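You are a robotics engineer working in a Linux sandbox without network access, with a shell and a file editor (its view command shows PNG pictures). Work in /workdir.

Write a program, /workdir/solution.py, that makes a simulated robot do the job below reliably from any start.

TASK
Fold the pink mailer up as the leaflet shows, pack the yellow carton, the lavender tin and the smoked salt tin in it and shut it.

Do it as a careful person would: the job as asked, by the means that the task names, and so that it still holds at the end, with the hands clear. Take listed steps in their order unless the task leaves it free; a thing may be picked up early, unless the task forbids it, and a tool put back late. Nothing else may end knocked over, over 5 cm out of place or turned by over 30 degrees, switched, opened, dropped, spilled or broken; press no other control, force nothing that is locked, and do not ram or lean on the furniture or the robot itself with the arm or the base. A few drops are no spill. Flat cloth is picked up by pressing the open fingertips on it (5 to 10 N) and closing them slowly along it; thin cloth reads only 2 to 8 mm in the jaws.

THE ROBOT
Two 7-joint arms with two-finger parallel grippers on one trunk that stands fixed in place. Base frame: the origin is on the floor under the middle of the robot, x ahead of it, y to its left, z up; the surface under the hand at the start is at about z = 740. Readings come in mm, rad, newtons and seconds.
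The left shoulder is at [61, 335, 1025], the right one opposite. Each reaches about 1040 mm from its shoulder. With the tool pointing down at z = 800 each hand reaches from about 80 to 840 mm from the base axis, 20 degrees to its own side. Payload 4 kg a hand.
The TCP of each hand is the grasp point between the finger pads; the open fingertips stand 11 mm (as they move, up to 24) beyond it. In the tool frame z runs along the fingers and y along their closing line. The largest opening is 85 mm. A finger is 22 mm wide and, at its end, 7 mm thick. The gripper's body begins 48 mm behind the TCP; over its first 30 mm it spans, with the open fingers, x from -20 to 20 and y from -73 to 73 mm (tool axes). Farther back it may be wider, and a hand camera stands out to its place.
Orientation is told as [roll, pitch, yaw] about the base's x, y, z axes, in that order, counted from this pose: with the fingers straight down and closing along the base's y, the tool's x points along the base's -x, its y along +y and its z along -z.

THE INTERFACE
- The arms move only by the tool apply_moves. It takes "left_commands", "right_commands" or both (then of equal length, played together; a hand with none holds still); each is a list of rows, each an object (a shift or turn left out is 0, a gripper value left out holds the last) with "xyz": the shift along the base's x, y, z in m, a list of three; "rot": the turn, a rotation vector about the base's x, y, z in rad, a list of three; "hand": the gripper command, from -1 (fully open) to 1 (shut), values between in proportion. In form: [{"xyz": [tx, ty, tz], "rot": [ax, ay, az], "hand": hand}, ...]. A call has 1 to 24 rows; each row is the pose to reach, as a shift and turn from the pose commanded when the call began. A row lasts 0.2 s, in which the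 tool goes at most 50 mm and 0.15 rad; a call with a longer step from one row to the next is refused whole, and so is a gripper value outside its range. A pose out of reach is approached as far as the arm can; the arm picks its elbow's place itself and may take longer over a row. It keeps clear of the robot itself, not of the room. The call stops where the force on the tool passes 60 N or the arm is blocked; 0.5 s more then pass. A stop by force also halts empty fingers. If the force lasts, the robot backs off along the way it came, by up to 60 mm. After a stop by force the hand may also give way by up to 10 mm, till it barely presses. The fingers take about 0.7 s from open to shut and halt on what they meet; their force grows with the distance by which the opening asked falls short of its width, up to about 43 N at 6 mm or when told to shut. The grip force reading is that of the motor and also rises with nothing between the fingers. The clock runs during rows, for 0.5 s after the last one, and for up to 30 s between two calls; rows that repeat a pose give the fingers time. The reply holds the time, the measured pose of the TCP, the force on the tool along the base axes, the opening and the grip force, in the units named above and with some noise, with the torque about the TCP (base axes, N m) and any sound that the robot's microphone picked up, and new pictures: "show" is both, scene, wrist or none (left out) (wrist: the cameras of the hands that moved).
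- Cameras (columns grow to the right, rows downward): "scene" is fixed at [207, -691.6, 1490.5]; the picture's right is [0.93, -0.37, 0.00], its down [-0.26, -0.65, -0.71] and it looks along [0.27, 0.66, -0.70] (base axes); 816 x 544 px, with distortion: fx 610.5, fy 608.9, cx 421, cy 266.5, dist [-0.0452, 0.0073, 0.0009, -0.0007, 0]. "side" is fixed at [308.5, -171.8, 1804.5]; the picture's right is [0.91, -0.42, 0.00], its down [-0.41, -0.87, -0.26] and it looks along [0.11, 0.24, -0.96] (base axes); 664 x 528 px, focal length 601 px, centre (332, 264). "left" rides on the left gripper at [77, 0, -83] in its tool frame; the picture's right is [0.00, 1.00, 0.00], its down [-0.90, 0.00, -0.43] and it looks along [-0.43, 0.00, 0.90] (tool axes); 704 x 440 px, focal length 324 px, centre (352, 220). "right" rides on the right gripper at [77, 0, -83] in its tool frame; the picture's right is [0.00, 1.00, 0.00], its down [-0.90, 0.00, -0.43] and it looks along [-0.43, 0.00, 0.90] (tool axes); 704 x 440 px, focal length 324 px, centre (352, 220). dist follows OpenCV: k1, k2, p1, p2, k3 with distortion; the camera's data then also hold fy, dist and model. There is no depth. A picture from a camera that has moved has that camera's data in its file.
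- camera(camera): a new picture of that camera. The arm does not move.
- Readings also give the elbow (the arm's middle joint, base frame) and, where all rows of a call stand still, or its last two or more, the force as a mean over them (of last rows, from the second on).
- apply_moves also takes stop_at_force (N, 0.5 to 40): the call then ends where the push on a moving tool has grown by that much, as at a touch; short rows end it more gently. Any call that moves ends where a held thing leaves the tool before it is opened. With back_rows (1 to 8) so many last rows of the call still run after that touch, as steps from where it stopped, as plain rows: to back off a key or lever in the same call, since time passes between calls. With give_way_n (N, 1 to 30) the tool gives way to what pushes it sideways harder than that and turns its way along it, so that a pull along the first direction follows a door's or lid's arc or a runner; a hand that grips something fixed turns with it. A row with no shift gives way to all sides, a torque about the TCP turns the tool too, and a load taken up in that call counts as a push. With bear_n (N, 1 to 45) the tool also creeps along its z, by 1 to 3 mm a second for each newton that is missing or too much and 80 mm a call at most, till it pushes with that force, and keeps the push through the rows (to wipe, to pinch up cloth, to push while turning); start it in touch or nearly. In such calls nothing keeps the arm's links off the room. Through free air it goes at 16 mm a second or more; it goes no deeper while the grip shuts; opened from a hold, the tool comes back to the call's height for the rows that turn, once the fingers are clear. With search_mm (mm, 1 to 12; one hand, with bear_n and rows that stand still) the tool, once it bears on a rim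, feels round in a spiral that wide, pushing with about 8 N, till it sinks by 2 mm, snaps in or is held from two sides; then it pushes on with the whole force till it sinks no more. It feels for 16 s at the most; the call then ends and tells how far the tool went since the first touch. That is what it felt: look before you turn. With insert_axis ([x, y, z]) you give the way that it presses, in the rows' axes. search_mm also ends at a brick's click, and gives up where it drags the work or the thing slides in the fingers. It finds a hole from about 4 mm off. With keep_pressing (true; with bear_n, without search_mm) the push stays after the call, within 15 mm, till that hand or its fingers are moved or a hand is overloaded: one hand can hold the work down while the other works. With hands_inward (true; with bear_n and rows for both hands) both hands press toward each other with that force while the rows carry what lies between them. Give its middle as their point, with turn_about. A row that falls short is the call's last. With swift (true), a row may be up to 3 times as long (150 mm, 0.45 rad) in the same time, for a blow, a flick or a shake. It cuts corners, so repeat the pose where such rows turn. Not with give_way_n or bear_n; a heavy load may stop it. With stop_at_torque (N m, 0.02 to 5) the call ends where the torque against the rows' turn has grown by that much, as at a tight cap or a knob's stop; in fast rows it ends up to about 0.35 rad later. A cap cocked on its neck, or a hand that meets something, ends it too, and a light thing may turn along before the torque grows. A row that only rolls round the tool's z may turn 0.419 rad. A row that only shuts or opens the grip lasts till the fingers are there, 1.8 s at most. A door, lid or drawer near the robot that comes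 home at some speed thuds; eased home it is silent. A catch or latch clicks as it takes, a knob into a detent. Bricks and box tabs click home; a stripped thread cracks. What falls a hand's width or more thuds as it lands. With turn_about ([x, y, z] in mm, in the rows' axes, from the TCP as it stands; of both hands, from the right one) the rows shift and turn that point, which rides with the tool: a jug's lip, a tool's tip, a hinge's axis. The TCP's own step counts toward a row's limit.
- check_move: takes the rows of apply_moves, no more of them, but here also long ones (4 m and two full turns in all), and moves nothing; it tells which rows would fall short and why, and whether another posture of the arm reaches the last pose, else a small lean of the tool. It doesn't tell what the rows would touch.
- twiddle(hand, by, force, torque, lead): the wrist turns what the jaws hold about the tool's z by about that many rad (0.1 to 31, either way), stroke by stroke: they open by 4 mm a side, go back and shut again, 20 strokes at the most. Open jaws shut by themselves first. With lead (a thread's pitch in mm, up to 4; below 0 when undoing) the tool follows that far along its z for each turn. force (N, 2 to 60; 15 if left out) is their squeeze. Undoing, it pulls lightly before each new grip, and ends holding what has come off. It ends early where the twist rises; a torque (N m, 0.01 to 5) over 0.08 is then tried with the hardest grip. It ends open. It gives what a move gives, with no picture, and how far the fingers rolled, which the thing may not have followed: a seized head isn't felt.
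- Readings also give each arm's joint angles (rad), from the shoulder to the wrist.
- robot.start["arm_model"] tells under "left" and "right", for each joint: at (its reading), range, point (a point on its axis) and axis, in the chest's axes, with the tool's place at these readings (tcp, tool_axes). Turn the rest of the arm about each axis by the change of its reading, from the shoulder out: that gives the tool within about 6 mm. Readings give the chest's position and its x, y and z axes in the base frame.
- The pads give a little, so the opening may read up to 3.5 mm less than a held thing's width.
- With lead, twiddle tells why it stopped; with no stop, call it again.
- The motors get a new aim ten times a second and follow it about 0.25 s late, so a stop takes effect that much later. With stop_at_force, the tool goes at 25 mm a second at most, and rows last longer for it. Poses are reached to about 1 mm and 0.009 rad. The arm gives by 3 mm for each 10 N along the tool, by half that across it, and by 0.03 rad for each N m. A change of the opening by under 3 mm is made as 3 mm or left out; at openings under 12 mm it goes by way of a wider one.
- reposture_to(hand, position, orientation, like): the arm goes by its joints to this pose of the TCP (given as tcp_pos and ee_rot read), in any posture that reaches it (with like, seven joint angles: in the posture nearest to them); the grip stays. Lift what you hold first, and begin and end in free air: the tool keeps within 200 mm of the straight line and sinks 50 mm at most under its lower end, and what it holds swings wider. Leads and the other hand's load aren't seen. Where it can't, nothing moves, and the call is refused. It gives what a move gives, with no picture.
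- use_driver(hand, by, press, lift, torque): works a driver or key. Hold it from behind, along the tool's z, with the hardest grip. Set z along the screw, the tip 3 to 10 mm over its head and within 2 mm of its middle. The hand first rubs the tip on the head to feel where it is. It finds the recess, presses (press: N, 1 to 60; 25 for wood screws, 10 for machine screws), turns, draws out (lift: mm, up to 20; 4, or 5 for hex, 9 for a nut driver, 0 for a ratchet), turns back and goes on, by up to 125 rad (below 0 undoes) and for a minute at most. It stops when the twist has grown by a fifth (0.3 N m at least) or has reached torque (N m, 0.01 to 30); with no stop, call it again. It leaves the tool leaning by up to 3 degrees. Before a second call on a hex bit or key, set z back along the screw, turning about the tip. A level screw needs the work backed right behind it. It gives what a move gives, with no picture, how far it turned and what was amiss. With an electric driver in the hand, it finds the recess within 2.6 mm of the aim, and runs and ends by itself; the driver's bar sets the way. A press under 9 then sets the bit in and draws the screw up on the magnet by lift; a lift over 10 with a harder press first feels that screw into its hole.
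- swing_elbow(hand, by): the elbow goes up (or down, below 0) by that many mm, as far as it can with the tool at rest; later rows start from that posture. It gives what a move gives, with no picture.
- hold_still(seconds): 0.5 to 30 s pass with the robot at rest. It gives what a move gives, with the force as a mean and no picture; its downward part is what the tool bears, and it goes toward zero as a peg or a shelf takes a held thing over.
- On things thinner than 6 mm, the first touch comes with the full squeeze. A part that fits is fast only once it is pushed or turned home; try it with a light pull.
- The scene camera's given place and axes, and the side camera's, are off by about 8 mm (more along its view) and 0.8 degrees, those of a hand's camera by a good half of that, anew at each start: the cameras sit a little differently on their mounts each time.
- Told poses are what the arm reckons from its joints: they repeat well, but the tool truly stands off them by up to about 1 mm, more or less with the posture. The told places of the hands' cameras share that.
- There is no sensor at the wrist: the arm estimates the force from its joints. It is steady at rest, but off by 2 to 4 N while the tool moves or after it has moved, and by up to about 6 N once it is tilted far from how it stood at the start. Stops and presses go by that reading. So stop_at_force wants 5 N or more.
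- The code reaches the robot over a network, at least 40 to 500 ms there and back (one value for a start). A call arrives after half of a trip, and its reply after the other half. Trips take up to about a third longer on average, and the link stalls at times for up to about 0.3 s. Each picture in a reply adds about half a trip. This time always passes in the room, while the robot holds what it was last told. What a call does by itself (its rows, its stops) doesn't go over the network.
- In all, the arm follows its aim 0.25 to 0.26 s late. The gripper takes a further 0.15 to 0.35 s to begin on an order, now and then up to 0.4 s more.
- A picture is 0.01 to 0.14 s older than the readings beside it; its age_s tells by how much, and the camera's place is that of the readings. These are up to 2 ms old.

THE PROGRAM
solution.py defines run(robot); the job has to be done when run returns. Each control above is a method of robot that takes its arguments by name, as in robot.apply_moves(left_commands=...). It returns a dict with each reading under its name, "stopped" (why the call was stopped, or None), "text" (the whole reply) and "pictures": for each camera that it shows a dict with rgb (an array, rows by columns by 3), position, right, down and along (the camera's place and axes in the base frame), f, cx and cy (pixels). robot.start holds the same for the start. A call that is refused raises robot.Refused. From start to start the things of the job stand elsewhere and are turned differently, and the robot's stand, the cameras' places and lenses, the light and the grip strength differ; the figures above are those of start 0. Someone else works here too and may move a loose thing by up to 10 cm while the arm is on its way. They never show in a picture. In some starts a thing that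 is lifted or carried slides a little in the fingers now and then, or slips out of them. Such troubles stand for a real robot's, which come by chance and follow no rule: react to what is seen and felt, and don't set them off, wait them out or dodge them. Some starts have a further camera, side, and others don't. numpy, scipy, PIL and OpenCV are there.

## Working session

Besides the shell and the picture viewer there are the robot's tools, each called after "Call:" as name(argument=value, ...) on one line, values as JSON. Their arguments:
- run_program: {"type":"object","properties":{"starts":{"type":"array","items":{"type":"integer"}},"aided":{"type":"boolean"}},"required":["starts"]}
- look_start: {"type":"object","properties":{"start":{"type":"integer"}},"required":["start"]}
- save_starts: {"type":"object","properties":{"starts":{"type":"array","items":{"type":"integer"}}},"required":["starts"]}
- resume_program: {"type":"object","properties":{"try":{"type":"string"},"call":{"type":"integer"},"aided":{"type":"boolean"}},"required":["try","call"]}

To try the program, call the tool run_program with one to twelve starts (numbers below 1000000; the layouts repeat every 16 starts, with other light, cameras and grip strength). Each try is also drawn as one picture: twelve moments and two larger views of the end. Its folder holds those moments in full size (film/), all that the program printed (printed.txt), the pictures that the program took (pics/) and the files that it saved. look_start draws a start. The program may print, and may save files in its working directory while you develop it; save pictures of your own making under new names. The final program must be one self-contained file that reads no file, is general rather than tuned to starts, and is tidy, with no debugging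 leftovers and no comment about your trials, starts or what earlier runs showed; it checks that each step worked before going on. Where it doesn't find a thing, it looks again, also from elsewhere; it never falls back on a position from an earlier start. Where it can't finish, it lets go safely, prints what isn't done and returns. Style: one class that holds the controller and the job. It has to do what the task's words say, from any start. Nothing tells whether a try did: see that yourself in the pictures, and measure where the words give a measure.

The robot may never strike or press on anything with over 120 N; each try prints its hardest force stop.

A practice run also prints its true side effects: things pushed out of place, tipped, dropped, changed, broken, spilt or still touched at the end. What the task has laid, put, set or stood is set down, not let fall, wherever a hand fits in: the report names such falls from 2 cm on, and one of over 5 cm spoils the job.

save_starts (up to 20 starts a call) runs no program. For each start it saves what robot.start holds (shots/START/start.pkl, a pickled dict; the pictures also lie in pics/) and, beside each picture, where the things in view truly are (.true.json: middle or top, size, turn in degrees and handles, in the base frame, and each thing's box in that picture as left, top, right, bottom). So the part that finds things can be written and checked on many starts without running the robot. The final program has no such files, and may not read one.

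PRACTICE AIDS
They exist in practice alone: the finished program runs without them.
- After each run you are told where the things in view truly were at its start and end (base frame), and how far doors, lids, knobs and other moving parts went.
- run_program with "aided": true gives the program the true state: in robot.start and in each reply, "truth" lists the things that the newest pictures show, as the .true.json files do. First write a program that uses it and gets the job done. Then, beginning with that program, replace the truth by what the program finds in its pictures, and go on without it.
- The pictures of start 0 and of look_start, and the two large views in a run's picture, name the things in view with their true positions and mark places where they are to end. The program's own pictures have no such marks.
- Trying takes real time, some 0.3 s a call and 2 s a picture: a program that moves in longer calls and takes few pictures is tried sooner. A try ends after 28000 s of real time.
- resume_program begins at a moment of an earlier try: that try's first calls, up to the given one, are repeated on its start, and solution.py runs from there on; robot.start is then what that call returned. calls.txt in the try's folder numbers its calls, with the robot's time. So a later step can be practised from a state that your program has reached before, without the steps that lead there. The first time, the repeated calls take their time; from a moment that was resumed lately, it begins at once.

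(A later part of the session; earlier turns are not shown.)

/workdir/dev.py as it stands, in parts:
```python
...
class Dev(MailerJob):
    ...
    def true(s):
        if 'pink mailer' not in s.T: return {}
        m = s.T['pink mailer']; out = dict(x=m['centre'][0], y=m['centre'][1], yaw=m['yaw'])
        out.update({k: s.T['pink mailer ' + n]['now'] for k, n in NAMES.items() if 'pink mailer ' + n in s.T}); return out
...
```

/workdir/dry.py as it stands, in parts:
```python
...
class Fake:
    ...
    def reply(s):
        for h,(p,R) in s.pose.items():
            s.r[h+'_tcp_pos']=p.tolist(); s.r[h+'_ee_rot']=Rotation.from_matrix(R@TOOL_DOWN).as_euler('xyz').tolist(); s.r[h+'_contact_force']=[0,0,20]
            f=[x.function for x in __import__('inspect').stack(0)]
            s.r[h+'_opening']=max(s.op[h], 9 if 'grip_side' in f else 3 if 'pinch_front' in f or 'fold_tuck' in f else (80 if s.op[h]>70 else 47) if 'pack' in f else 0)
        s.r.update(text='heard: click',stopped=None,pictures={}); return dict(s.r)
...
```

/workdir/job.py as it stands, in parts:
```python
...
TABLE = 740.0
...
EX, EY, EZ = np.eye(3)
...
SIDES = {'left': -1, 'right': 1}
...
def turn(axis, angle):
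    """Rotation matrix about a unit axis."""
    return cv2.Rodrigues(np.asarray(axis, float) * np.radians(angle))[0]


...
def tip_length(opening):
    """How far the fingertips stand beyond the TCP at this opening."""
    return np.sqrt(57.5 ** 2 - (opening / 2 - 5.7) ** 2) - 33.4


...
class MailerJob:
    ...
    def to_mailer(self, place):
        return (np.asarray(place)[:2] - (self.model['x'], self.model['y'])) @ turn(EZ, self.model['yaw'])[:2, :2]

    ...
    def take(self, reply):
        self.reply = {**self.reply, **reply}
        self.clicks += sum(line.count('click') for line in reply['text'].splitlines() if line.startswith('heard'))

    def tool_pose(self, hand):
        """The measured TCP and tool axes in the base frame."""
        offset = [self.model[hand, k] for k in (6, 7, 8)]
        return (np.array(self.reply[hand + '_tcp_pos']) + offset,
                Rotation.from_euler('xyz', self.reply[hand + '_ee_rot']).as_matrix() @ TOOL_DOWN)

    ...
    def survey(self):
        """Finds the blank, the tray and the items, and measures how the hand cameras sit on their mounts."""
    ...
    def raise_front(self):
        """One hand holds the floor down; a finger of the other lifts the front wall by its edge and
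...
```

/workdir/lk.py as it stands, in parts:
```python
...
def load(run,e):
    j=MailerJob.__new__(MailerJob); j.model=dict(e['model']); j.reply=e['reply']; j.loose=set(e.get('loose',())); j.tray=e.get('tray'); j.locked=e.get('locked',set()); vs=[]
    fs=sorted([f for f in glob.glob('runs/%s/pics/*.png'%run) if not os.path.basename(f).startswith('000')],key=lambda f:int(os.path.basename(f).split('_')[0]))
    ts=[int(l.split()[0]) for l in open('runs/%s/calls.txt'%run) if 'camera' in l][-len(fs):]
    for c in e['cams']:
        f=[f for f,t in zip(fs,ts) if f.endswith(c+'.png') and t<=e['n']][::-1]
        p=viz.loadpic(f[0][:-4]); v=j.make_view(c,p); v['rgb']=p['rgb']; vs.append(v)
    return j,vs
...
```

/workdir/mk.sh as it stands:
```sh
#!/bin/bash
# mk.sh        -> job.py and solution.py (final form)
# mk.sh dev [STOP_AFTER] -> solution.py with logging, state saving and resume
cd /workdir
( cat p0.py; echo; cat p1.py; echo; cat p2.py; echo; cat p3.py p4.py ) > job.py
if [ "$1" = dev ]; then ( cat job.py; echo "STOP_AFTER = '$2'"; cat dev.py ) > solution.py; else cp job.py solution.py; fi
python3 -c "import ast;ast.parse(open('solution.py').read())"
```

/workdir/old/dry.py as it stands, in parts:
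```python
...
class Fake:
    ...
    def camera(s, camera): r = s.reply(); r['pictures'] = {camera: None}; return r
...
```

```bash
cd /workdir; cat p1.py p4.py
```

```text
class MailerJob:
    """Arm control, vision and the steps of the job."""

    def __init__(self, robot):
        self.robot = robot
        self.reply = robot.start
        self.room_cameras = [name for name in robot.start['pictures'] if name not in SIDES]
        self.model = dict.fromkeys(POSE + FOLDS + tuple(MOUNT), 0.0)
        self.loose = set()      # folds that are free to spring, and so are measured at each look
        self.locked = set()     # side walls that have clicked home
        self.load = None        # the item in the right hand, with the waypoint at which it was gripped
        self.tray = None        # place and yaw
        self.items = {}         # name -> last known place and yaw
        self.span = None        # x range of the table that the flat blank has shown to be free
        self.clicks = 0         # heard since the work on the present side wall began
        self.aim = {}           # hand -> commanded TCP, tool axes and opening
        for hand in SIDES:
            self.aim[hand] = (*self.tool_pose(hand), min(self.reply[hand + '_opening'], 85.0))

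    # ---------------------------------------------------------------- vision

    def picture(self, name):
        self.take(self.robot.camera(camera=name))
        return self.make_view(name, self.reply['pictures'][name])

    def room_pictures(self):
        return [self.picture(name) for name in self.room_cameras]

    def make_view(self, name, picture):
        """A picture with its white-balanced colours, how pink each pixel is and what the arms hide."""
        smooth = cv2.GaussianBlur(np.float32(picture['rgb']), (0, 0), 0.7)
        logs = np.log(smooth + 12)
        red, blue = logs[..., 0] - logs[..., 1], logs[..., 2] - logs[..., 1]
        grey = (abs(red) < 0.16) & (abs(blue) < 0.16) & (logs[..., 1] > 4.6)
        if grey.mean() > 0.03:
            red, blue = red - np.median(red[grey]), blue - np.median(blue[grey])
        pink = np.clip((red + 0.6 * np.minimum(blue, 0)) / 0.28, 0, 1)
        pink *= np.clip((blue + 0.42) / 0.12, 0, 1) * np.clip((0.3 - blue) / 0.12, 0, 1)
        view = dict(name=name, smooth=smooth, red=red, blue=blue, pink=pink,
                    position=np.array(picture['position'], float),
                    axes=np.array([picture['right'], picture['down'], picture['along']], float),
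                    focal=picture['f'], centre=np.array([picture['cx'], picture['cy']], float))
        hidden = np.zeros(pink.shape, np.uint8)
        position, axes = self.camera_pose(view, self.model)
        for part in self.arm_parts():
            shown = clip_convex(part, (part - position) @ axes[2] - 25)
            if len(shown):
                cv2.fillConvexPoly(hidden, cv2.convexHull(self.project(view, shown, self.model).astype(np.int32)), 1)
        view['hidden'] = cv2.dilate(hidden & (pink < 0.6), np.ones((7, 7))).astype(bool)
        vote = np.where(view['hidden'], 0, np.clip(4 * pink - 2, -1, 1)).astype(np.float32)
        view['votes'] = cv2.resize(vote, None, fx=0.25, fy=0.25, interpolation=cv2.INTER_AREA)
        return view

    def arm_parts(self):
        """Convex bodies, as points, that cover the grippers and the arms."""
        ball = np.array([(*(np.cos(b) * polar(a)), np.sin(b)) for a in range(0, 360, 45) for b in (-1.1, 0, 1.1)])
        parts = []
        for hand in SIDES:
            tcp, axes = self.tool_pose(hand)
            half = self.reply[hand + '_opening'] / 2
            tip = tip_length(2 * half) + 2
            pieces = [[(40, 96, -24, 24, -122, -84)], [(30, 75, -45, 45, -182, -134)], [(-58, 0, -20, 20, -126, -84)],
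                      [(-22, 22, -64, 64, -85, -48)]]
            for s in (-1, 1):
                pieces += [[(-13, 13, s * (half - 2), s * (half + 15), tip - 44, tip)],
                           [(-20, 20, s * (half - 2), s * (half + 30), tip - 52, tip - 40),
                            (-20, 20, s * 10, s * (64 + half / 4), -70, -55)]]
            parts += [tcp + np.array([(x, y, z) for box in piece for x in box[:2] for y in box[2:4] for z in box[4:]])
                      @ axes.T for piece in pieces]
            joints = tcp - 120 * axes[:, 2], tcp - 310 * axes[:, 2], self.reply[hand + '_elbow'], SHOULDER[hand]
            radii = (42, 56, 60, 62)
            parts += [np.vstack([ball * radii[k] + joints[k], ball * radii[k + 1] + joints[k + 1]]) for k in range(3)]
        return parts

    @staticmethod
    def camera_pose(view, model):
        """A camera's place and axes, set right by what the model knows of its mount."""
        if view['name'] not in SIDES:
            return view['position'], view['axes']
        mount = np.array([model[view['name'], k] for k in range(9)])
        return (view['position'] + mount[:3] @ view['axes'] + mount[6:],
                cv2.Rodrigues(np.radians(mount[3:6]))[0] @ view['axes'])

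    def project(self, view, points, model):
        position, axes = self.camera_pose(view, model)
        p = (points - position) @ axes.T
        return view['centre'] + view['focal'] * p[..., :2] / np.maximum(p[..., 2:], 10.0)

    def rays(self, view, pixels, model):
        """The camera's place, and rays through the pixels that are 1 long in the line of sight."""
        position, axes = self.camera_pose(view, model)
        flat = (np.atleast_2d(pixels) - view['centre']) / view['focal']
        return position, flat @ axes[:2] + axes[2]

    def sample(self, view, image, points):
        """An image's values where a two-dimensional array of points shows in it; 0 outside."""
        return cv2.remap(np.float32(image), np.float32(self.project(view, points, self.model)), None, cv2.INTER_LINEAR)

    def overlap(self, views, model):
        """How much more pink than not pink the model's silhouette covers."""
        corners, total = panel_corners(model), 0.0
        for view in views:
            mask = np.zeros(view['votes'].shape, np.uint8)
            for panel in (self.project(view, corners, model) - 1.5) * 4:
                cv2.fillConvexPoly(mask, cv2.convexHull(panel.astype(np.int32)), 1, cv2.LINE_8, 4)
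            total += view['votes'][mask > 0].sum()
        return total

    def match_silhouette(self, views, model, steps, rounds=4):
        """Pattern search for the best overlap; steps holds the first step of each free value."""
        best = self.overlap(views, model)
        for scale in 0.5 ** np.arange(rounds):
            for _ in range(12):
                before = best
                for key, step in steps.items():
                    for change in (step * scale, -step * scale):
                        trial = {**model, key: model[key] + change}
                        score = self.overlap(views, trial)
                        if score > best + 1:
                            model, best = trial, score
                            break
                if best == before:
                    break
        return model, best

    def find_edges(self, view, model, radius):
        """Edge points of the model that should show as a step from pink to not pink, each with the step
        found near it: rows of EDGE_POINTS, pixels found, outward normals, strengths and shifts."""
        frames = panel_frames(model)
        index = EDGE_POINTS[:, 0].astype(int)
        points = np.einsum('nij,nj->ni', frames[0][index], EDGE_POINTS[:, 1:4]) + frames[1][index]
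        pixels = self.project(view, points, model)
        along = self.project(view, points + np.einsum('nij,nj->ni', frames[0][index], EDGE_POINTS[:, 4:]), model)
        along -= pixels
        position, axes = self.camera_pose(view, model)
        depth = (points - position) @ axes[2]
        size = np.array(view['pink'].shape[::-1])
        rows = np.flatnonzero((depth > 40) & (pixels > 5).all(1) & (pixels < size - 6).all(1))
        rows = rows[~view['hidden'][tuple(pixels[rows].round().astype(int).T[::-1])]]
        rows = rows[cast_rays(*self.rays(view, pixels[rows], model), frames)[0] > depth[rows] - 0.5]
        along = along[rows] / np.maximum(np.linalg.norm(along[rows], axis=1, keepdims=True), 1e-6)
        normals = along[:, ::-1] * (1, -1)
        ahead, behind = (cast_rays(*self.rays(view, pixels[rows] + s * normals, model), frames)[1] for s in (2, -2))
        step = ahead != behind
        rows, along, normals = rows[step], along[step], (normals * np.where(behind, 1, -1)[:, None])[step]
        if not len(rows):
            return rows, along, normals, np.zeros(0), np.zeros(0)
        offsets = np.arange(-radius - 3.0, radius + 4.0)
        grid = pixels[rows, None] + offsets[:, None] * normals[:, None]
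        profile = sum(cv2.remap(view['pink'], np.float32(grid + s * along[:, None]), None, cv2.INTER_LINEAR,
                                borderMode=cv2.BORDER_REPLICATE) for s in (-2, 0, 2)) / 3
        fall = (profile[:, :-4] + profile[:, 1:-3] - profile[:, 3:-1] - profile[:, 4:]) / 2
        peak = (fall * np.exp(-(offsets[2:-2] / radius) ** 2 / 2))[:, 1:-1].argmax(1) + 1
        left, strength, right = (fall[np.arange(len(rows)), peak + k] for k in (-1, 0, 1))
        shift = offsets[peak + 2] + np.clip((right - left) / np.maximum(4 * strength - 2 * (left + right), 1e-3), -1, 1)
        return rows, pixels[rows] + shift[:, None] * normals, normals, strength, shift

    def edge_support(self, views, model, radius=4):
        """Which panel each expected edge point belongs to, and how well it was found (0 to 1)."""
        found = [self.find_edges(view, model, radius) for view in views]
        rows, strength, shift = (np.concatenate([f[k] for f in found]) for k in (0, 3, 4))
        return EDGE_POINTS[rows, 0], np.clip(strength / 0.35, 0, 1) * np.exp(-(shift / radius) ** 2)

    def match_edges(self, views, model, spread, radii=(12, 8, 5, 3, 3)):
        """Robust fit of the model to the edges; spread tells how far each free value may be off."""
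        keys = list(spread)
        start = np.array([model[key] for key in keys])
        weight = 1 / np.array([spread[key] for key in keys], float)
        for radius in radii:
            found = [self.find_edges(view, model, radius) for view in views]

            def misfit(trial):
                rots, shifts = panel_frames(trial)
                errors = []
                for view, (rows, pixels, normals, _, _) in zip(views, found):
                    index = EDGE_POINTS[rows, 0].astype(int)
                    points = np.einsum('nij,nj->ni', rots[index], EDGE_POINTS[rows, 1:4]) + shifts[index]
                    errors.append(((self.project(view, points, trial) - pixels) * normals).sum(1))
                return np.concatenate(errors)

            error = misfit(model)
            slopes = np.column_stack([(misfit({**model, key: model[key] + 0.05}) - error) / 0.05 for key in keys])
            trust = np.clip((np.concatenate([f[3] for f in found]) - 0.15) / 0.3, 0, 1) / 4
            now = np.array([model[key] for key in keys])
            change = np.zeros(len(keys))
            for width in np.array([1, 0.6, 0.4, 0.3, 0.3]) * radius:
                weighted = slopes.T * trust / (1 + ((error + slopes @ change) / width) ** 2) ** 2
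                change = -np.linalg.solve(weighted @ slopes + np.diag(weight ** 2),
                                          weighted @ error + weight ** 2 * (now - start))
            model = {**model, **dict(zip(keys, now + change))}
        return model

    def scan_fold(self, views, model, name, low, high):
        """The angle of one fold, within a range, that suits the edges and the silhouette best."""
        def score(angle):
            trial = {**model, name: angle}
            return (self.edge_support(views, trial, 6)[1] - 0.45).sum() + self.overlap(views, trial) / 40
        swing = abs(panel_corners({**model, name: model[name] + 1}) - panel_corners(model)).max()
        step = min(6 / swing, 7)
        best = max(np.arange(low, high + step / 2, step), key=score)
        return {**model, name: max(best + np.array([-1, 0, 1]) * step / 3, key=score)}

    def rough_place(self, views, name, near=None):
        """Place and yaw at which a thing's colour fills its outline best, seen from above, on the whole table
        or near a place; None if nowhere."""
        outlines, height, period, red, blue = THINGS[name]
        cell = 4.0
        low, high = ((60, -700), (1000, 760)) if near is None else (near[:2] - 220, near[:2] + 220)
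        x, y = np.meshgrid(np.arange(low[0], high[0], cell), np.arange(low[1], high[1], cell))
        level = np.dstack([x, y, np.full_like(x, TABLE + min(height, 18))])
        votes, seen = 0, 1e-3
        for view in views:
            mask = (red[0] < view['red']) & (view['red'] < red[1]) & (blue[0] < view['blue']) & (view['blue'] < blue[1])
            mask = cv2.morphologyEx(np.uint8(mask), cv2.MORPH_CLOSE, np.ones((3, 3)))
            if name not in ('blank', 'yellow carton'):
                for contour in cv2.findContours(mask, cv2.RETR_EXTERNAL, cv2.CHAIN_APPROX_SIMPLE)[0]:
                    cv2.fillConvexPoly(mask, cv2.convexHull(contour), 1)
            weight = self.sample(view, ~view['hidden'], level) * (3 if view['name'] in SIDES else 1)
            votes = votes + weight * (2.5 * self.sample(view, mask, level) - 0.5)
            seen = seen + weight
        votes = np.clip(votes / seen, -0.5, 1)
        half = int(max(np.linalg.norm(outline, axis=1).max() for outline in outlines) / cell) + 7
        best, best_score = None, 0.45
        for yaw in range(0, period, 5):
            inside = np.zeros((2 * half + 1, 2 * half + 1), np.float32)
            for outline in outlines:
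                corners = outline @ turn(EZ, yaw)[:2, :2].T / cell + half
                cv2.fillConvexPoly(inside, np.int32(corners.round()), 1)
            around = cv2.dilate(inside, np.ones((11, 11))) - cv2.dilate(inside, np.ones((3, 3)))
            scores = cv2.filter2D(votes, -1, inside / inside.sum() - around / around.sum(),
                                  borderType=cv2.BORDER_CONSTANT)
            at = np.unravel_index(scores.argmax(), scores.shape)
            if scores[at] > best_score:
                best, best_score = np.array([x[at], y[at], wrap(yaw)]), scores[at]
        return best

    def trace_top(self, view, name, rough):
        """Exact place and yaw of an item from the rim of its top face; None if that doesn't show clearly."""
        top = self.ground(rough) + THINGS[name][1]

        def rim(shape):
            """Points and normals of the rim; shape is the carton's yaw, or the radius of a tin or its label."""
            if 'tin' in name:
                return CIRCLE * shape, CIRCLE
            points = [((x, 18 * s), (0, s)) for x in range(-36, 37, 8) for s in (-1, 1)]
            points += [((40 * s, y), (s, 0)) for y in range(-14, 15, 4) for s in (-1, 1)]
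            return (np.array(points) @ turn(EZ, shape)[:2, :2].T).transpose(1, 0, 2)

        place, shape = rough[:2], 21.5 if 'tin' in name else rough[2]
< truncated lines 250-261 >
...           trials.append((contrast[k].mean(), trial, places[k], (contrast[k] > 4).mean()))
            _, shape, place, clear = max(trials, key=lambda t: t[0])
        return np.array([*place, shape]) if clear > 0.7 else None


    # ---------------------------------------------------------------- packing

    def grasp_axes(self, name):
        """Tool axes for an item: upright across the carton's ends, or leaning so that a tin can go in by the lid."""
        place = self.items[name]
        if 'carton' in name:
            too_far = self.stretch('right', self.in_base((*place[:2], 110), TOOL_DOWN)) - 715
            return lean(SHOULDER['right'][:2] - place[:2], np.clip(too_far / 5.4, 0, 9),
                        polar(wrap(place[2] - 15, 180) + 105))

        def cost(heading):
            axes = lean(polar(heading), 21, polar(heading))
            reach = self.stretch('right', self.in_base((*place[:2], 16), axes, 62))
            fingers = place[:2] + np.outer((-38, 38), axes[:2, 1])
            room = min(np.linalg.norm(fingers - self.items[other][:2], axis=1).min()
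                       for other in ITEMS if other != name)
            return abs(heading - 180) / 10 + max(280 - reach, reach - 705, 0) + 3 * max(42 - room, 0)

        heading = min(range(20, 211, 10), key=cost)
        return lean(polar(heading), 21, polar(heading))

    def spot_item(self, name, hand='right'):
        """Measures an item in a new picture of a hand's camera; False if it doesn't show clearly."""
        view = self.picture(hand)
        rough = self.rough_place([view], name, self.items[name])
        if rough is None:
            return False
        place = self.trace_top(view, name, rough)
        self.items[name] = rough if place is None else place
        return place is not None

    def search_item(self, name):
        """Looks for an item from higher up, round its last place and the tray, and with the room's cameras."""
        for x, y in (self.items[name][:2], self.tray[:2], (450, 100), (450, -300)):
            self.go(right=self.in_base((np.clip(x, 350, 600), y - 100, 250), lean((0, -1), 25, (0, 1)), 62), hold=1)
            views = [self.picture(hand) for hand in SIDES]
            for looks in (views, views[1:], self.room_pictures()):
                place = self.rough_place(looks, name, np.array([x, y]))
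                if place is not None:
                    self.items[name] = place
                    return
        raise RuntimeError('the %s was not found' % name)

    def pick(self, name):
        """Comes down on an item, measuring it again at each height, and grips it.  Gives the height of the
        fingertips over the item's bottom."""
        wide, narrow, held, height = (85, 72, 76, 9) if 'carton' in name else (62, 40, 43, 12)
        z, axes = 110, self.grasp_axes(name)
        for _ in range(10):
            aimed = self.items[name]
            if self.in_mailer(aimed):
                raise RuntimeError('the %s already lies in the mailer' % name)
            self.go(right=self.round_lid(self.in_base((*aimed[:2], z), axes, wide)), hold=1)
            seen = self.spot_item(name)
            moved = np.linalg.norm(self.items[name][:2] - aimed[:2])
            if seen and z < 50 and moved < 6 and (self.grasp_axes(name)[:, 1] @ axes[:, 1]) ** 2 > 0.97:
                break
            if not seen and moved < 6:
                self.search_item(name)
            z, axes = 42 if seen and moved < 30 else 110, self.grasp_axes(name)
        else:
            raise RuntimeError('the %s cannot be made out' % name)
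        axes = self.grasp_axes(name) if 'carton' in name else axes
        (x, y, _), z = self.items[name], max(self.ground(self.items[name]) - TABLE + height, 13)
        self.go(right=self.in_base((x, y, 38), axes, wide))
        self.go(right=self.in_base((x, y, z), axes, wide), step=10, feel=12)
        self.go(right=self.in_base((x, y, z), axes, narrow), hold=3)
        if self.gap('right') < held:
            raise RuntimeError('the %s is not in the fingers' % name)
        self.load = name, self.aim['right']
        height = z - (self.ground(self.items[name]) - TABLE)
        self.go(right=self.in_base((x, y, height + 38), axes, narrow), step=15)
        return height

    def pack(self, name):
        """Sets the carton down along the front wall, or a tin in the free room behind it."""
        height = self.pick(name)
        carton = 'carton' in name
        second = name == ITEMS[2] and self.to_mailer(self.items[ITEMS[1]])[0] < 0
        x, y, lane, free = (0, -24, -24, 85) if carton else (19 if second else -19, 23, 19, 52)
        axes, grip, gap = lean((0, -1), 0 if carton else 21, (0, -1)), self.aim['right'][2], self.gap('right')

        def spot(x, y, z, opening=grip):
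            return self.at((x, y, height + z), axes, opening)

        self.go(right=self.round_lid(spot(185, -24, 38)), step=35)
        self.confirm('left')
        self.go(right=[spot(135, lane, 75), spot(x, lane, 75)], step=35)
        if self.gap('right') < gap - 3:
            raise RuntimeError('the %s slipped out of the fingers' % name)
        self.go(right=[spot(x, y - 2 + 4 * carton, 38), spot(x, y, 14)], step=20)
        self.go(right=spot(x, y, 2.5), step=6, hold=1)
        self.load, self.items[name] = None, np.array([*spot(x, y, 0)[0][:2], self.model['yaw']])
        self.go(right=[spot(x, y, 2.5, free)] * 3 + [spot(x, y, 26, free)], step=25)
        self.go(right=[spot(x, min(y, 0), 80, free), self.at((130, -40, 135), axes, 30)])

    def packed(self, name):
        """Whether an item is seen to lie in the mailer."""
        if not self.spot_item(name, 'left' if self.to_mailer(self.items[name])[0] < -10 else 'right'):
            self.search_item(name)
        return self.in_mailer(self.items[name])

    def tin_is_aside(self):
        return self.packed(ITEMS[1]) and abs(self.to_mailer(self.items[ITEMS[1]])[0]) > 40

    def push_tin_aside(self):
        """Pushes the first tin toward the nearer side wall, to make room for the second."""
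        x, y = self.to_mailer(self.items[ITEMS[1]])
        if abs(x) > 40:
            return
        s, y, axes = np.sign(x), np.clip(y, 0, 25), lean((0, -1), 21, (0, -1))
        start, end = x - 42 * s, 11 * s
        self.go(right=[self.at(p, axes) for p in ((130, -40, 135), (start, 0, 92), (start, y, 38))])
        self.go(right=self.at((start, y, 13), axes), step=10, feel=12)
        self.go(right=self.at((end, y, 13), axes), step=12, hold=1)
        self.go(right=[self.at(p, axes) for p in ((0, y, 38), (10, 0, 92), (130, -40, 135))])

    # ---------------------------------------------------------------- wings, tuck flap and lid

    def by_lid(self, hand, x, before, along, opening):
        """The waypoint, from the side, with the front fingertip this far before the standing lid and along it."""
        s, tilt = SIDES[hand], turn(EX, self.lid_angle())
        return self.at((0, 54, 62.5) + tilt @ (s * x, opening / 2 - before, along),
                       tilt @ lean((s, 0), 70, (-s, 0)), opening)

    def lid_angle(self):
        """How far the lid leans forward from upright."""
        return self.model['back'] - 90 + self.model['lid']

    def fold_wing(self, hand):
        """Swings a wing round with one open finger and pinches it flat on the lid, so that it springs back
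        to square.  The other hand holds its own side wall."""
        def swing(angle):
            x, before = 36 * polar(angle)
            return self.by_lid(hand, 77.5 + x, before, 52, 54)

        s, name = SIDES[hand], hand + ' wing'
        if hand == 'left':
            self.grip_side('right', -25)
        else:
            self.hold_rim()
        self.confirm(hand)
        shutting = [self.by_lid(hand, x, before, 52, opening) for x, before, opening in ((50, 24, 44), (43, 12, 22))]
        self.go(**{hand: [self.by_lid(hand, 175, -27, 85, 54), self.by_lid(hand, 105, -27, 52, 54)]})
        pinched = self.by_lid(hand, 42, 8, 52, 13)
        self.go(hold=2, **{hand: [swing(a) for a in range(-30, 121, 15)] + shutting + [pinched]})
        if self.model[name] > 60:
            self.wait(3)
        self.go(step=25, **{hand: shutting[::-1] + [swing(a) for a in (120, 105, 90, 75)] + [
            self.by_lid(hand, 130, 25, 65, 54), self.by_lid(hand, 175, 25, 90, 54)]})
        self.model[name] = 89.0
        if hand == 'left':
            self.free_side('right', -25)
        else:
            self.free_rim()

    def fold_tuck(self):
        """The right hand holds the lid by its flat wing; a left finger bends the tuck flap well past square."""
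        axes = lean((-1, 0), 10, (-1, 0))

        def finger(angle, radius=36.0):
            z, y = radius * polar(angle)
            return self.at((0, 54 - y, 166.5 + z), axes)

        self.go(right=[self.by_lid('right', 165, 18, 85, 36), self.by_lid('right', 64, 18, 58, 36)],
                left=[self.at((-190, 60, 240), lean((-1, 0), 20, (0.3, 1))), self.at((-150, 85, 250), axes),
                      self.at((-40, 85, 250), axes)])
        self.model['lid'] -= self.lid_angle()
        self.go(right=self.by_lid('right', 64, 0, 58, 0), hold=3)
        if not 1 < self.gap('right') < 9:
            raise RuntimeError('the lid is not in the fingers')
        way = [self.at((0, 85, 240), axes), finger(-45, 44)] + [finger(a) for a in range(-22, 119, 20)]
        self.go(left=way, step=25, hold=2)
        way = [finger(a) for a in (100, 80, 60, 40)] + [self.at((-20, 20, 225), axes), self.at((-170, 0, 225), axes)]
        self.go(left=way, step=35)
        self.model['tuck'] = 64.0
        self.go(right=[self.by_lid('right', 64, 18, 58, 36)] * 3 + [self.by_lid('right', 175, 18, 85, 54)])

    def shut_lid(self):
        """One finger leads the lid down while the other bends the tuck flap in behind the front wall."""
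        def jaws(back, front):
            y, z = front - back
            fingers = unit((0, -z, y))
            return self.at((35, *(back + front) / 2), np.column_stack([-EX, np.cross(fingers, -EX), fingers]),
                           min(np.hypot(y, z), 85))

        def behind(point, opening=85.0):
            return jaws(point, point - (opening, 0))

        self.hold_rim()
        self.confirm('right')
        rest = lid_point(self.lid_angle(), 88) + (12, 0)
        self.go(right=[self.at((150, 20, 225), lean((1, 0), 25, (-1, 0)), 85), behind(np.array([rest[0], 225]))])
        if self.lid_angle() < 66:
            # The lid goes down till the front finger can pass over the end of the tuck flap, onto its face.
            lowest = np.clip(125 - self.model['tuck'], 58, 70)
            way = [lid_point(a, 88) for a in np.linspace(self.lid_angle(), lowest, 6)]
            self.go(right=[behind(point) for point in [rest] + way], step=25, hold=1)
            self.go(right=behind(way[-1], 37), step=4, hold=2)
            way = [jaws(lid_point(a, 68), lid_point(a, 104, 114, 24)) for a in (52, 58, 64, 70, 76)]
            self.go(right=way[0], step=6, hold=1)
            if self.gap('right') > 46:
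                raise RuntimeError('the tuck flap has caught on a finger')
            self.go(right=way[1:], hold=1)
        self.go(right=behind(lid_point(80, 68), 58), hold=2)
        self.go(right=[behind(lid_point(a, 68), 58) for a in (85, 90, 94, 98)], hold=2)
        self.go(right=[behind(lid_point(90, 68) + (0, z), 58) for z in (5, 25, 90)])
        self.model.update(lid=90.0, tuck=90.0)
        self.free_rim()

    # ---------------------------------------------------------------- the job

    def attempt(self, what, action, done, folds=None):
        """Does a step and looks at the result, till done() holds; folds gives the ranges that it may change."""
        for _ in range(4):
            try:
                self.slide_back()
                action()
            except RuntimeError as error:
                print('%s: %s' % (what, error))
                self.withdraw()
            self.inspect(folds)
            if done():
                return
        raise RuntimeError(what + ' did not work')

    def fold(self, what, action, least, **others):
        """Attempts a step till the folds in least stand at these angles or more."""
        self.attempt(what, action, lambda: all(self.model[name] >= angle for name, angle in least.items()),
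                     {**{name: (0, angle + 42) for name, angle in least.items()}, **others})

    def fold_box(self):
        self.fold('raising the front wall', self.raise_front, {'front': 55})
        self.fold('raising the back wall', self.raise_back, {'back': 28}, front=(30, 100))
        for wall, action, least in (('back', self.set_back, 88), ('front', self.set_front, 82)):
            self.fold('setting the %s wall' % wall, action, {wall: least},
                      **{'%s %s ear' % (side, wall): (-63, 0) for side in SIDES})
        for side in ('right', 'left'):
            self.fold('folding the %s ears' % side, lambda: self.fold_ears(side),
                      dict.fromkeys((side + ' front ear', side + ' back ear'), EAR_FOLDED),
                      front=(70, 105), back=(70, 105))
        for side in ('right', 'left'):
            self.clicks = 0
            self.attempt('folding the %s wall' % side, lambda: self.fold_side(side),
                         lambda: side in self.locked and self.model[side + ' outer'] > 80, {side + ' outer': (20, 97)})
            self.loose -= {name for name in FOLDS if name.startswith(side) and 'wing' not in name}
            self.model.update({side + part: 90.0 for part in (' outer', ' top', ' inner')})
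        self.loose.clear()
        self.model.update(front=90.0, back=90.0)

    def pack_box(self):
        for name in ITEMS:
            self.attempt('packing the ' + name, lambda: self.pack(name), lambda: self.packed(name))
            if name == ITEMS[1]:
                self.attempt('making room for the second tin', self.push_tin_aside, self.tin_is_aside)

    def shut_box(self):
        self.fold('folding the left wing', lambda: self.fold_wing('left'), {'left wing': 82}, lid=(-14, 28))
        self.fold('folding the tuck flap', self.fold_tuck, {'tuck': 52}, lid=(-14, 28))
        self.fold('folding the right wing', lambda: self.fold_wing('right'), {'right wing': 82}, lid=(-14, 28))
        self.fold('shutting the lid', self.shut_lid, {'lid': 84}, lid=(0, 91), tuck=(42, 98))

    def run(self):
        steps = [('finding the things', self.survey), ('folding the mailer', self.fold_box),
                 ('packing it', self.pack_box), ('shutting it', self.shut_box)]
        try:
            while steps:
                steps[0][1]()
                steps.pop(0)
            print('The mailer is folded, packed and shut.')
        except (RuntimeError, self.robot.Refused) as error:
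            print('Not done: %s (%s).' % (', '.join(name for name, _ in steps), error))
            self.withdraw()


def run(robot):
    MailerJob(robot).run()
```

```bash
cd /workdir; cat exp.py; echo ------; cat e.py; echo ------; cat rp.py; echo -----; diff <(sed -n '/def raise_front/,/def lid_edge/p' old/final_v2.py) <(sed -n '/def raise_front/,/def lid_edge/p' p3.py); sed -n '/def raise_front/,/def lid_edge/p' old/p3_twopass_look.py; ls runs | tail -40
```

```text
import glob, pickle
np.set_printoptions(precision=1, suppress=True, linewidth=200)
def setup(robot, run, n):
    j = MailerJob(robot); e = [e for e in pickle.load(open('/workdir/runs/%s/looks.pkl' % run, 'rb')) if e['n'] <= n and 'fit' in e][-1]
    j.model = dict(e['fit']); j.resync(); return j
def tr(j, tag, cam='scene', hand='right'):
    r = j.robot.camera(camera=cam); j.take(r); t = r.get('truth') or []
    if isinstance(t, dict): t = t.get('things', t)
    p, R = j.tool_pose(hand); p = p + R[:, 2] * tip_length(min(j.gap(hand), 85))
    print(tag, np.array([*j.to_mailer(p), p[2] - TABLE]), 'F', turn(EZ, -j.model['yaw']) @ j.reply[hand + '_contact_force'], 'o%.1f' % j.gap(hand), 'clicks', j.clicks,
          *['%s=%.1f' % (''.join(w[0] for w in x['name'].split()[2:]), x['now']) for x in t if 'now' in x and (hand in x['name'] or x['name'].endswith(('front wall', 'back wall'))) and 'wing' not in x['name']])
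------
class X(MailerJob):
    log = []
    def go(s, step=45.0, hold=0, feel=None, **ways):
        super().go(step, hold, feel, **ways)
        if step == 6 and hold == 1:
            h = list(ways)[1]; y = polar(s.model['yaw'] + 90); s.log.append('P%.0f H%.0f pull%.0f' % (-y @ s.reply[h + '_contact_force'][:2], s.push(OTHER[h]), y @ s.reply[OTHER[h] + '_contact_force'][:2]))
    def fit_mailer(s, views, model, folds):
        m, sup = super().fit_mailer(views, model, folds)
        t = s.reply['truth']; t = t.get('things', t) if isinstance(t, dict) else t; t = {x['name']: x for x in t}
        if folds: s.log.append('w%.0f(%s) sup%.2f d%.1f' % (m['front'], t.get('pink mailer front wall', {}).get('now'), sup, np.hypot(m['x'] - model['x'], m['y'] - model['y'])))
        return m, sup
def run(robot):
    j = X(robot); j.survey()
    try: j.fold('raising the front wall', j.raise_front, {'front': 55})
    finally: print(*j.log, sep=' | ')
------
"""offline replay of item looks from an unlogged run: view(run, n, cam)"""
import numpy as np,cv2,json,viz
ns={}; exec(open('job.py').read(),ns); globals().update(ns)
np.set_printoptions(precision=1,suppress=True,linewidth=200)
def job(tray):
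    j=MailerJob.__new__(MailerJob); j.model=dict.fromkeys(POSE+FOLDS+tuple(MOUNT),0.0); j.model.update(x=425,y=230,yaw=-90); j.tray=np.array(tray,float); j.items={}; j.loose=set(); return j
def view(j,f,cam='right',op=85):
    p=viz.loadpic(f)
    C=np.array([p['right'],p['down'],p['along']]).T; T=np.array([[0,1,0],[-.9026,0,-.4305],[-.4305,0,.9026]]).T
    A=C@np.linalg.inv(T); tcp=np.array(p['position'])-A@[77,0,-83]
    u,_,vt=np.linalg.svd(A); A=u@vt
    o=OTHER[cam]
    j.reply={cam+'_tcp_pos':tcp,cam+'_ee_rot':Rotation.from_matrix(A@TOOL_DOWN).as_euler('xyz'),cam+'_opening':op,cam+'_elbow':[200,-400*SIDES[cam],1400],
      o+'_tcp_pos':[400,-600*SIDES[o],1200],o+'_ee_rot':[0,0,0],o+'_opening':30,o+'_elbow':[200,-400*SIDES[o],1400]}
    v=j.make_view(cam,p); v['rgb']=p['rgb']; v['tcp']=tcp; return v
-----
2,3c2,3
<         """One hand holds the floor down; a finger of the other lifts the front wall by its edge, gets
<         under it and pushes it over."""
---
>         """One hand holds the floor down; a finger of the other lifts the front wall by its edge and
>         pushes it over."""
16c16
<         low = BOARD - 12 * np.clip(36 / self.push(holder), 1, 1.7)
---
>         low = BOARD - 12 * np.clip(37 / self.push(holder), 1, 1.7)
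19,24c19,26
<         self.go(step=6, **{holder: hold(28, low), pusher: finger(68, -1)})
<         self.go(step=6, hold=1, **{pusher: finger(50, -1)})
<         lift = [50 * polar(a) for a in range(5, 46, 5)] + [75 * polar(45), (70, 1), (58, 1)]
<         self.go(step=15, **{pusher: [finger(*p) for p in lift]})
<         over = (49, 1), (44, 10), (39, 20), (32, 28), (20, 34), (0, 36), (-20, 36), (-30, 34)
<         self.go(step=10, hold=1, **{pusher: [finger(*p) for p in over]})
---
>         self.go(step=6, **{holder: hold(31, low), pusher: finger(68, -1)})
>         # The edge is pushed hard enough to rise by friction; the holder pulls against that, or the blank would slide.
>         self.go(step=6, hold=1, **{holder: [hold(29, low), hold(23, low)], pusher: [finger(61, -1), finger(53, -1)]})
>         push = -polar(self.model['yaw'] + 90) @ self.reply[pusher + '_contact_force'][:2]
>         depth = 8 + np.clip(0.6 * (18 - push), -2, 7)
>         lift = [61 * polar(a) - (depth, 1) for a in (0, *range(0, 51, 5))]
>         over = (16, 48), (5, 46), (-5, 41), (-20, 36), (-30, 34)
>         self.go(step=10, hold=1, **{holder: hold(31 - depth, low), pusher: [finger(*p) for p in (*lift, *over)]})
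    def raise_front(self):
        """One hand holds the floor down; a finger of the other lifts the front wall by its edge, gets
        under it and pushes it over."""
        pusher = 'right' if self.model['yaw'] > -115 else 'left'
        holder, s = OTHER[pusher], SIDES[pusher]
        holding = turn(EZ, -self.model['yaw']) @ lean((0, s), 30, (-1, 0))

        def hold(y, z):
            return self.touch((-5 * s, y, z), -EZ, holding)

        def finger(out, z):
            return self.touch((30 * s, -65 - out, z), -EZ, lean((s, 0), 12, (0, 1)))

        self.go(**{holder: [self.aim[holder], hold(33, 40)], pusher: [finger(68, 130), finger(68, 110)]})
        self.press(holder, hold(33, BOARD - 12))
        firm = hold(28, BOARD - 12 * np.clip(37 / self.push(holder), 1, 1.7))
        self.confirm(pusher)
        for _ in range(3):
            self.go(step=30, **{pusher: finger(68, 11)})
            self.go(step=6, **{holder: firm, pusher: finger(68, -1)})
            self.go(step=6, hold=1, **{pusher: finger(53, -1)})
            # The edge must be pushed hard enough to rise by friction, but not so hard that the blank slides.
            push = -polar(self.model['yaw'] + 90) @ self.reply[pusher + '_contact_force'][:2]
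            radius = 53 + np.clip(0.6 * (push - 17), -7, 2)
            lift = [radius * polar(a) for a in (0, *range(0, 46, 5))] + [75 * polar(45), (68, 110)]
            self.go(step=15, hold=1, **{pusher: [finger(*p) for p in lift]})
            self.confirm(pusher, {'front': (0, 49)})
            if self.model['front'] > 14:
                break
        else:
            raise RuntimeError('the front wall does not come up')
        self.go(step=30, **{pusher: [finger(70, 11), finger(68, 1), finger(58, 1)]})
        over = (49, 1), (44, 10), (39, 20), (32, 28), (20, 34), (0, 36), (-20, 36), (-30, 34)
        self.go(step=10, hold=1, **{pusher: [finger(*p) for p in over]})
        self.go(step=14, **{pusher: [finger(*p) for p in ((-20, 40), (0, 45), (22, 48))]})
        self.go(**{pusher: finger(40, 130), holder: [hold(33, 30), hold(33, 110)]})
        self.model['front'] = 75.0

    def lid_edge(self, back):
065_start113
065_start119
066_start122
066_start123
066_start124
066_start125
066_start128
066_start129
066_start130
066_start131
066_start134
066_start135
066_start137
066_start142
067_start129
068_start105
068_start119
068_start122
068_start123
068_start125
068_start129
068_start130
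068_start134
068_start137
068_start142
069_start119
069_start122
069_start123
069_start124
069_start129
069_start130
069_start134
069_start137
070_start119
071_start119
071_start122
071_start123
071_start130
071_start134
071_start137
```

```bash
cd /workdir; for s in 123 130; do echo == $s; cat runs/071_start$s/printed.txt; grep -n -i "stop" runs/071_start$s/calls.txt | cut -c1-400; ls runs/071_start$s runs/071_start$s/film; done
```

```text
== 123
raising the front wall: stopped in row 21 (left hand): the force on the tool passed its limit at 60 N (the readings are from after the stop); the commanded pose is now the measured one
P7 H36 pull10 | w56(56.7) sup0.85 d27.6
runs/071_start123:
calls.txt
film
film.png
pics
printed.txt
solution.py

runs/071_start123/film:
00_0s.png
01_5s.png
02_5s.png
03_12s.png
04_22s.png
05_22s.png
06_28s.png
07_28s.png
08_37s.png
09_43s.png
10_43s.png
11_44s.png
== 130
raising the front wall: stopped in row 21 (right hand): the force on the tool passed its limit at 60 N (the readings are from after the stop); the commanded pose is now the measured one
P20 H30 pull13 | w58(58.3) sup0.84 d19.8
runs/071_start130:
calls.txt
film
film.png
pics
printed.txt
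solution.py

runs/071_start130/film:
00_0s.png
01_16s.png
02_21s.png
03_21s.png
04_27s.png
05_38s.png
06_43s.png
07_50s.png
08_57s.png
09_57s.png
10_63s.png
11_63s.png
```

```bash
cd /workdir; for s in 123 130; do echo == $s; cut -c1-260 runs/071_start$s/calls.txt | sed -n 12,40p; done; cat mont.py
```

```text
== 123
12 22.0 s apply_moves
13 23.8 s apply_moves
14 23.8 s camera
15 25.3 s apply_moves
16 26.2 s apply_moves
17 27.8 s apply_moves
18 32.4 s apply_moves
19 36.6 s apply_moves
20 39.8 s apply_moves
21 42.5 s apply_moves
22 43.9 s apply_moves
23 44.0 s camera
24 44.1 s camera
== 130
12 37.6 s apply_moves
13 39.5 s apply_moves
14 39.8 s camera
15 42.3 s apply_moves
16 43.4 s apply_moves
17 45.2 s apply_moves
18 50.0 s apply_moves
19 53.3 s apply_moves
20 57.3 s apply_moves
21 61.0 s apply_moves
22 62.6 s apply_moves
23 62.8 s camera
24 63.2 s camera
"""python3 mont.py RUN cols item...   item = name[:x0,y0,x1,y1]; tiles scaled to one size"""
import sys,cv2,numpy as np,glob
run,cols=sys.argv[1],int(sys.argv[2]); d=glob.glob('runs/%s*'%run)[0]; W=1400//cols; ims=[]
for it in sys.argv[3:]:
    n,_,c=it.partition(':'); f=(glob.glob('%s/pics/%s.png'%(d,n)) or glob.glob('%s/film/%s*.png'%(d,n)) or glob.glob('%s/%s.png'%(d,n)))[0]; a=cv2.imread(f)
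    if c: x0,y0,x1,y1=map(int,c.split(',')); a=a[y0:y1,x0:x1]
    a=cv2.resize(a,(W,int(a.shape[0]*W/a.shape[1])),interpolation=cv2.INTER_CUBIC); cv2.putText(a,n,(4,16),0,.55,(0,255,255),2); ims.append(a)
rows=[]
for i in range(0,len(ims),cols):
    r=ims[i:i+cols]; H=max(a.shape[0] for a in r); r=np.hstack([np.pad(a,((0,H-a.shape[0]),(0,0),(0,0))) for a in r]); rows.append(np.pad(r,((0,0),(0,W*cols-r.shape[1]),(0,0))))
cv2.imwrite('v/a.png',np.vstack(rows))
```

View /workdir/runs/071_start123/film.png

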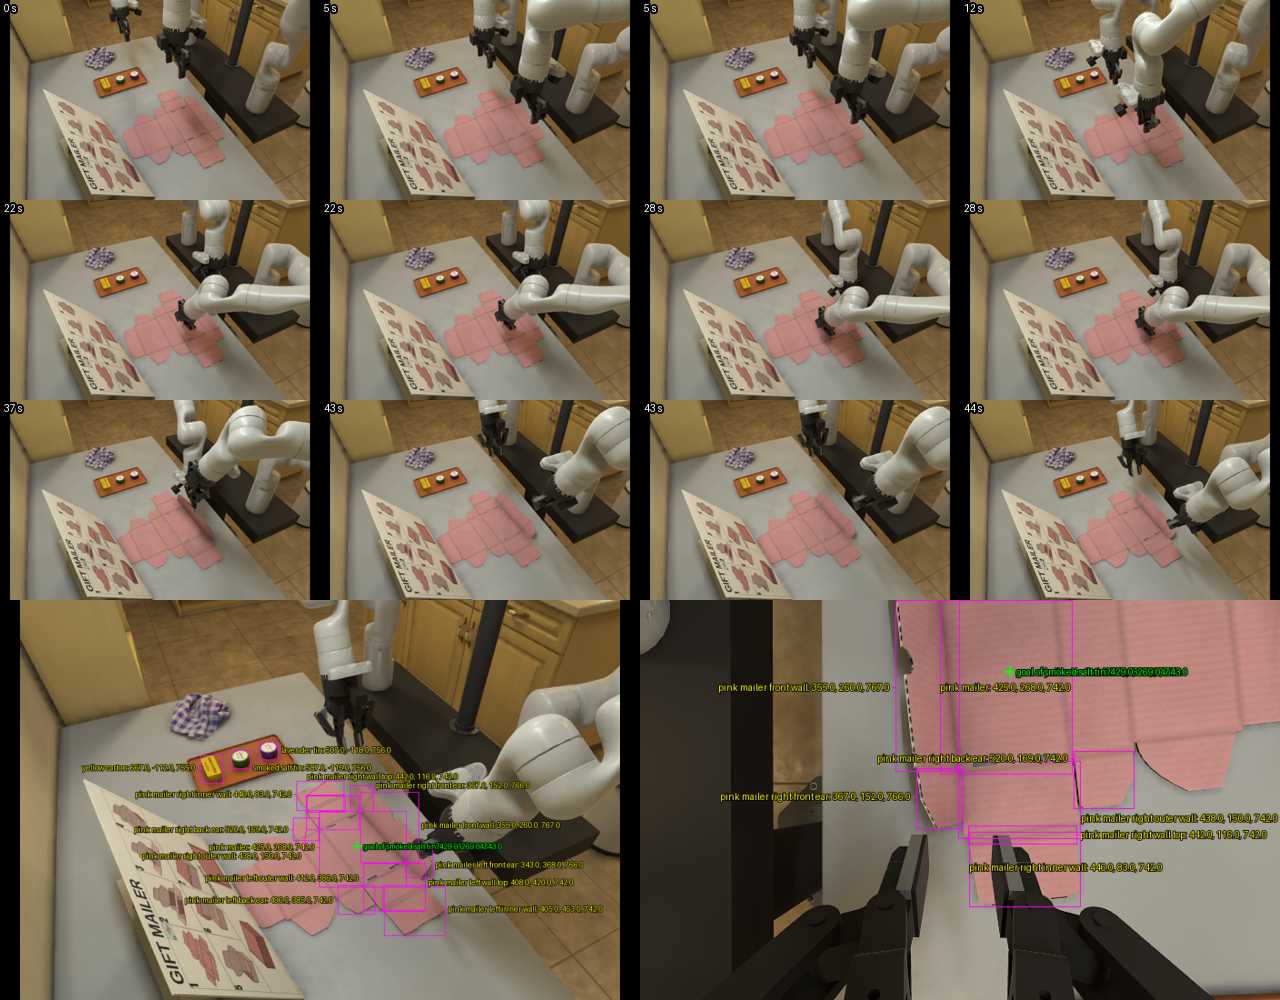

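```bash
cd /workdir; cat > e.py <<'EOF'
class X(MailerJob):
    def state(s, tag):
        r = s.robot.camera(camera='scene'); s.take(r)
        t = r['truth']; t = t.get('things', t) if isinstance(t, dict) else t; t = {x['name']: x for x in t}
        out = [tag]
        for h in SIDES:
            p, R = s.tool_pose(h); p = p + R[:, 2] * tip_length(0)
            out += [h[0], np.array([*s.to_mailer(p), p[2] - TABLE]), turn(EZ, -s.model['yaw']) @ s.reply[h + '_contact_force']]
        m = t.get('pink mailer', {})
        print(*out, 'w', t.get('pink mailer front wall', {}).get('now'), 'm', s.to_mailer(m.get('middle', m.get('top', (0, 0)))), m.get('turn'))
    def go(s, step=45.0, hold=0, feel=None, **ways):
        if step == 10 and hold == 1:
            holder, pusher = ways
            s.state('start')
            w = ways[pusher]
            for part in (w[:7], w[7:12], w[12:13], w[13:14], w[14:15], w[15:16], w[16:]):
                super().go(step, 0, feel, **{holder: ways[holder], pusher: part}); s.state('')
        else:
            super().go(step, hold, feel, **ways)
def run(robot):
    j = X(robot); j.survey(); print(j.model['yaw'])
    try: j.raise_front()
    except RuntimeError as e: print(e); j.state('stop')
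EOF
./mk.sh; cat job.py exp.py e.py > solution.py; python3 - <<'EOF'
import json,glob
f=sorted(glob.glob('/workdir/shots/1000/**/*.true.json',recursive=True))[0]
t=json.load(open(f)); t=t.get('things',t) if isinstance(t,dict) else t
print([x for x in t if x['name']=='pink mailer'])
EOF
```

```text
[{'name': 'pink mailer', 'centre': [339.0, 149.0, 741.0], 'size': [176.0, 108.0, 3.0], 'yaw': -75.0, 'tilt': 0, 'foot_top_z': [740.0, 743.0], 'box': [327, 0, 506, 97]}]
```

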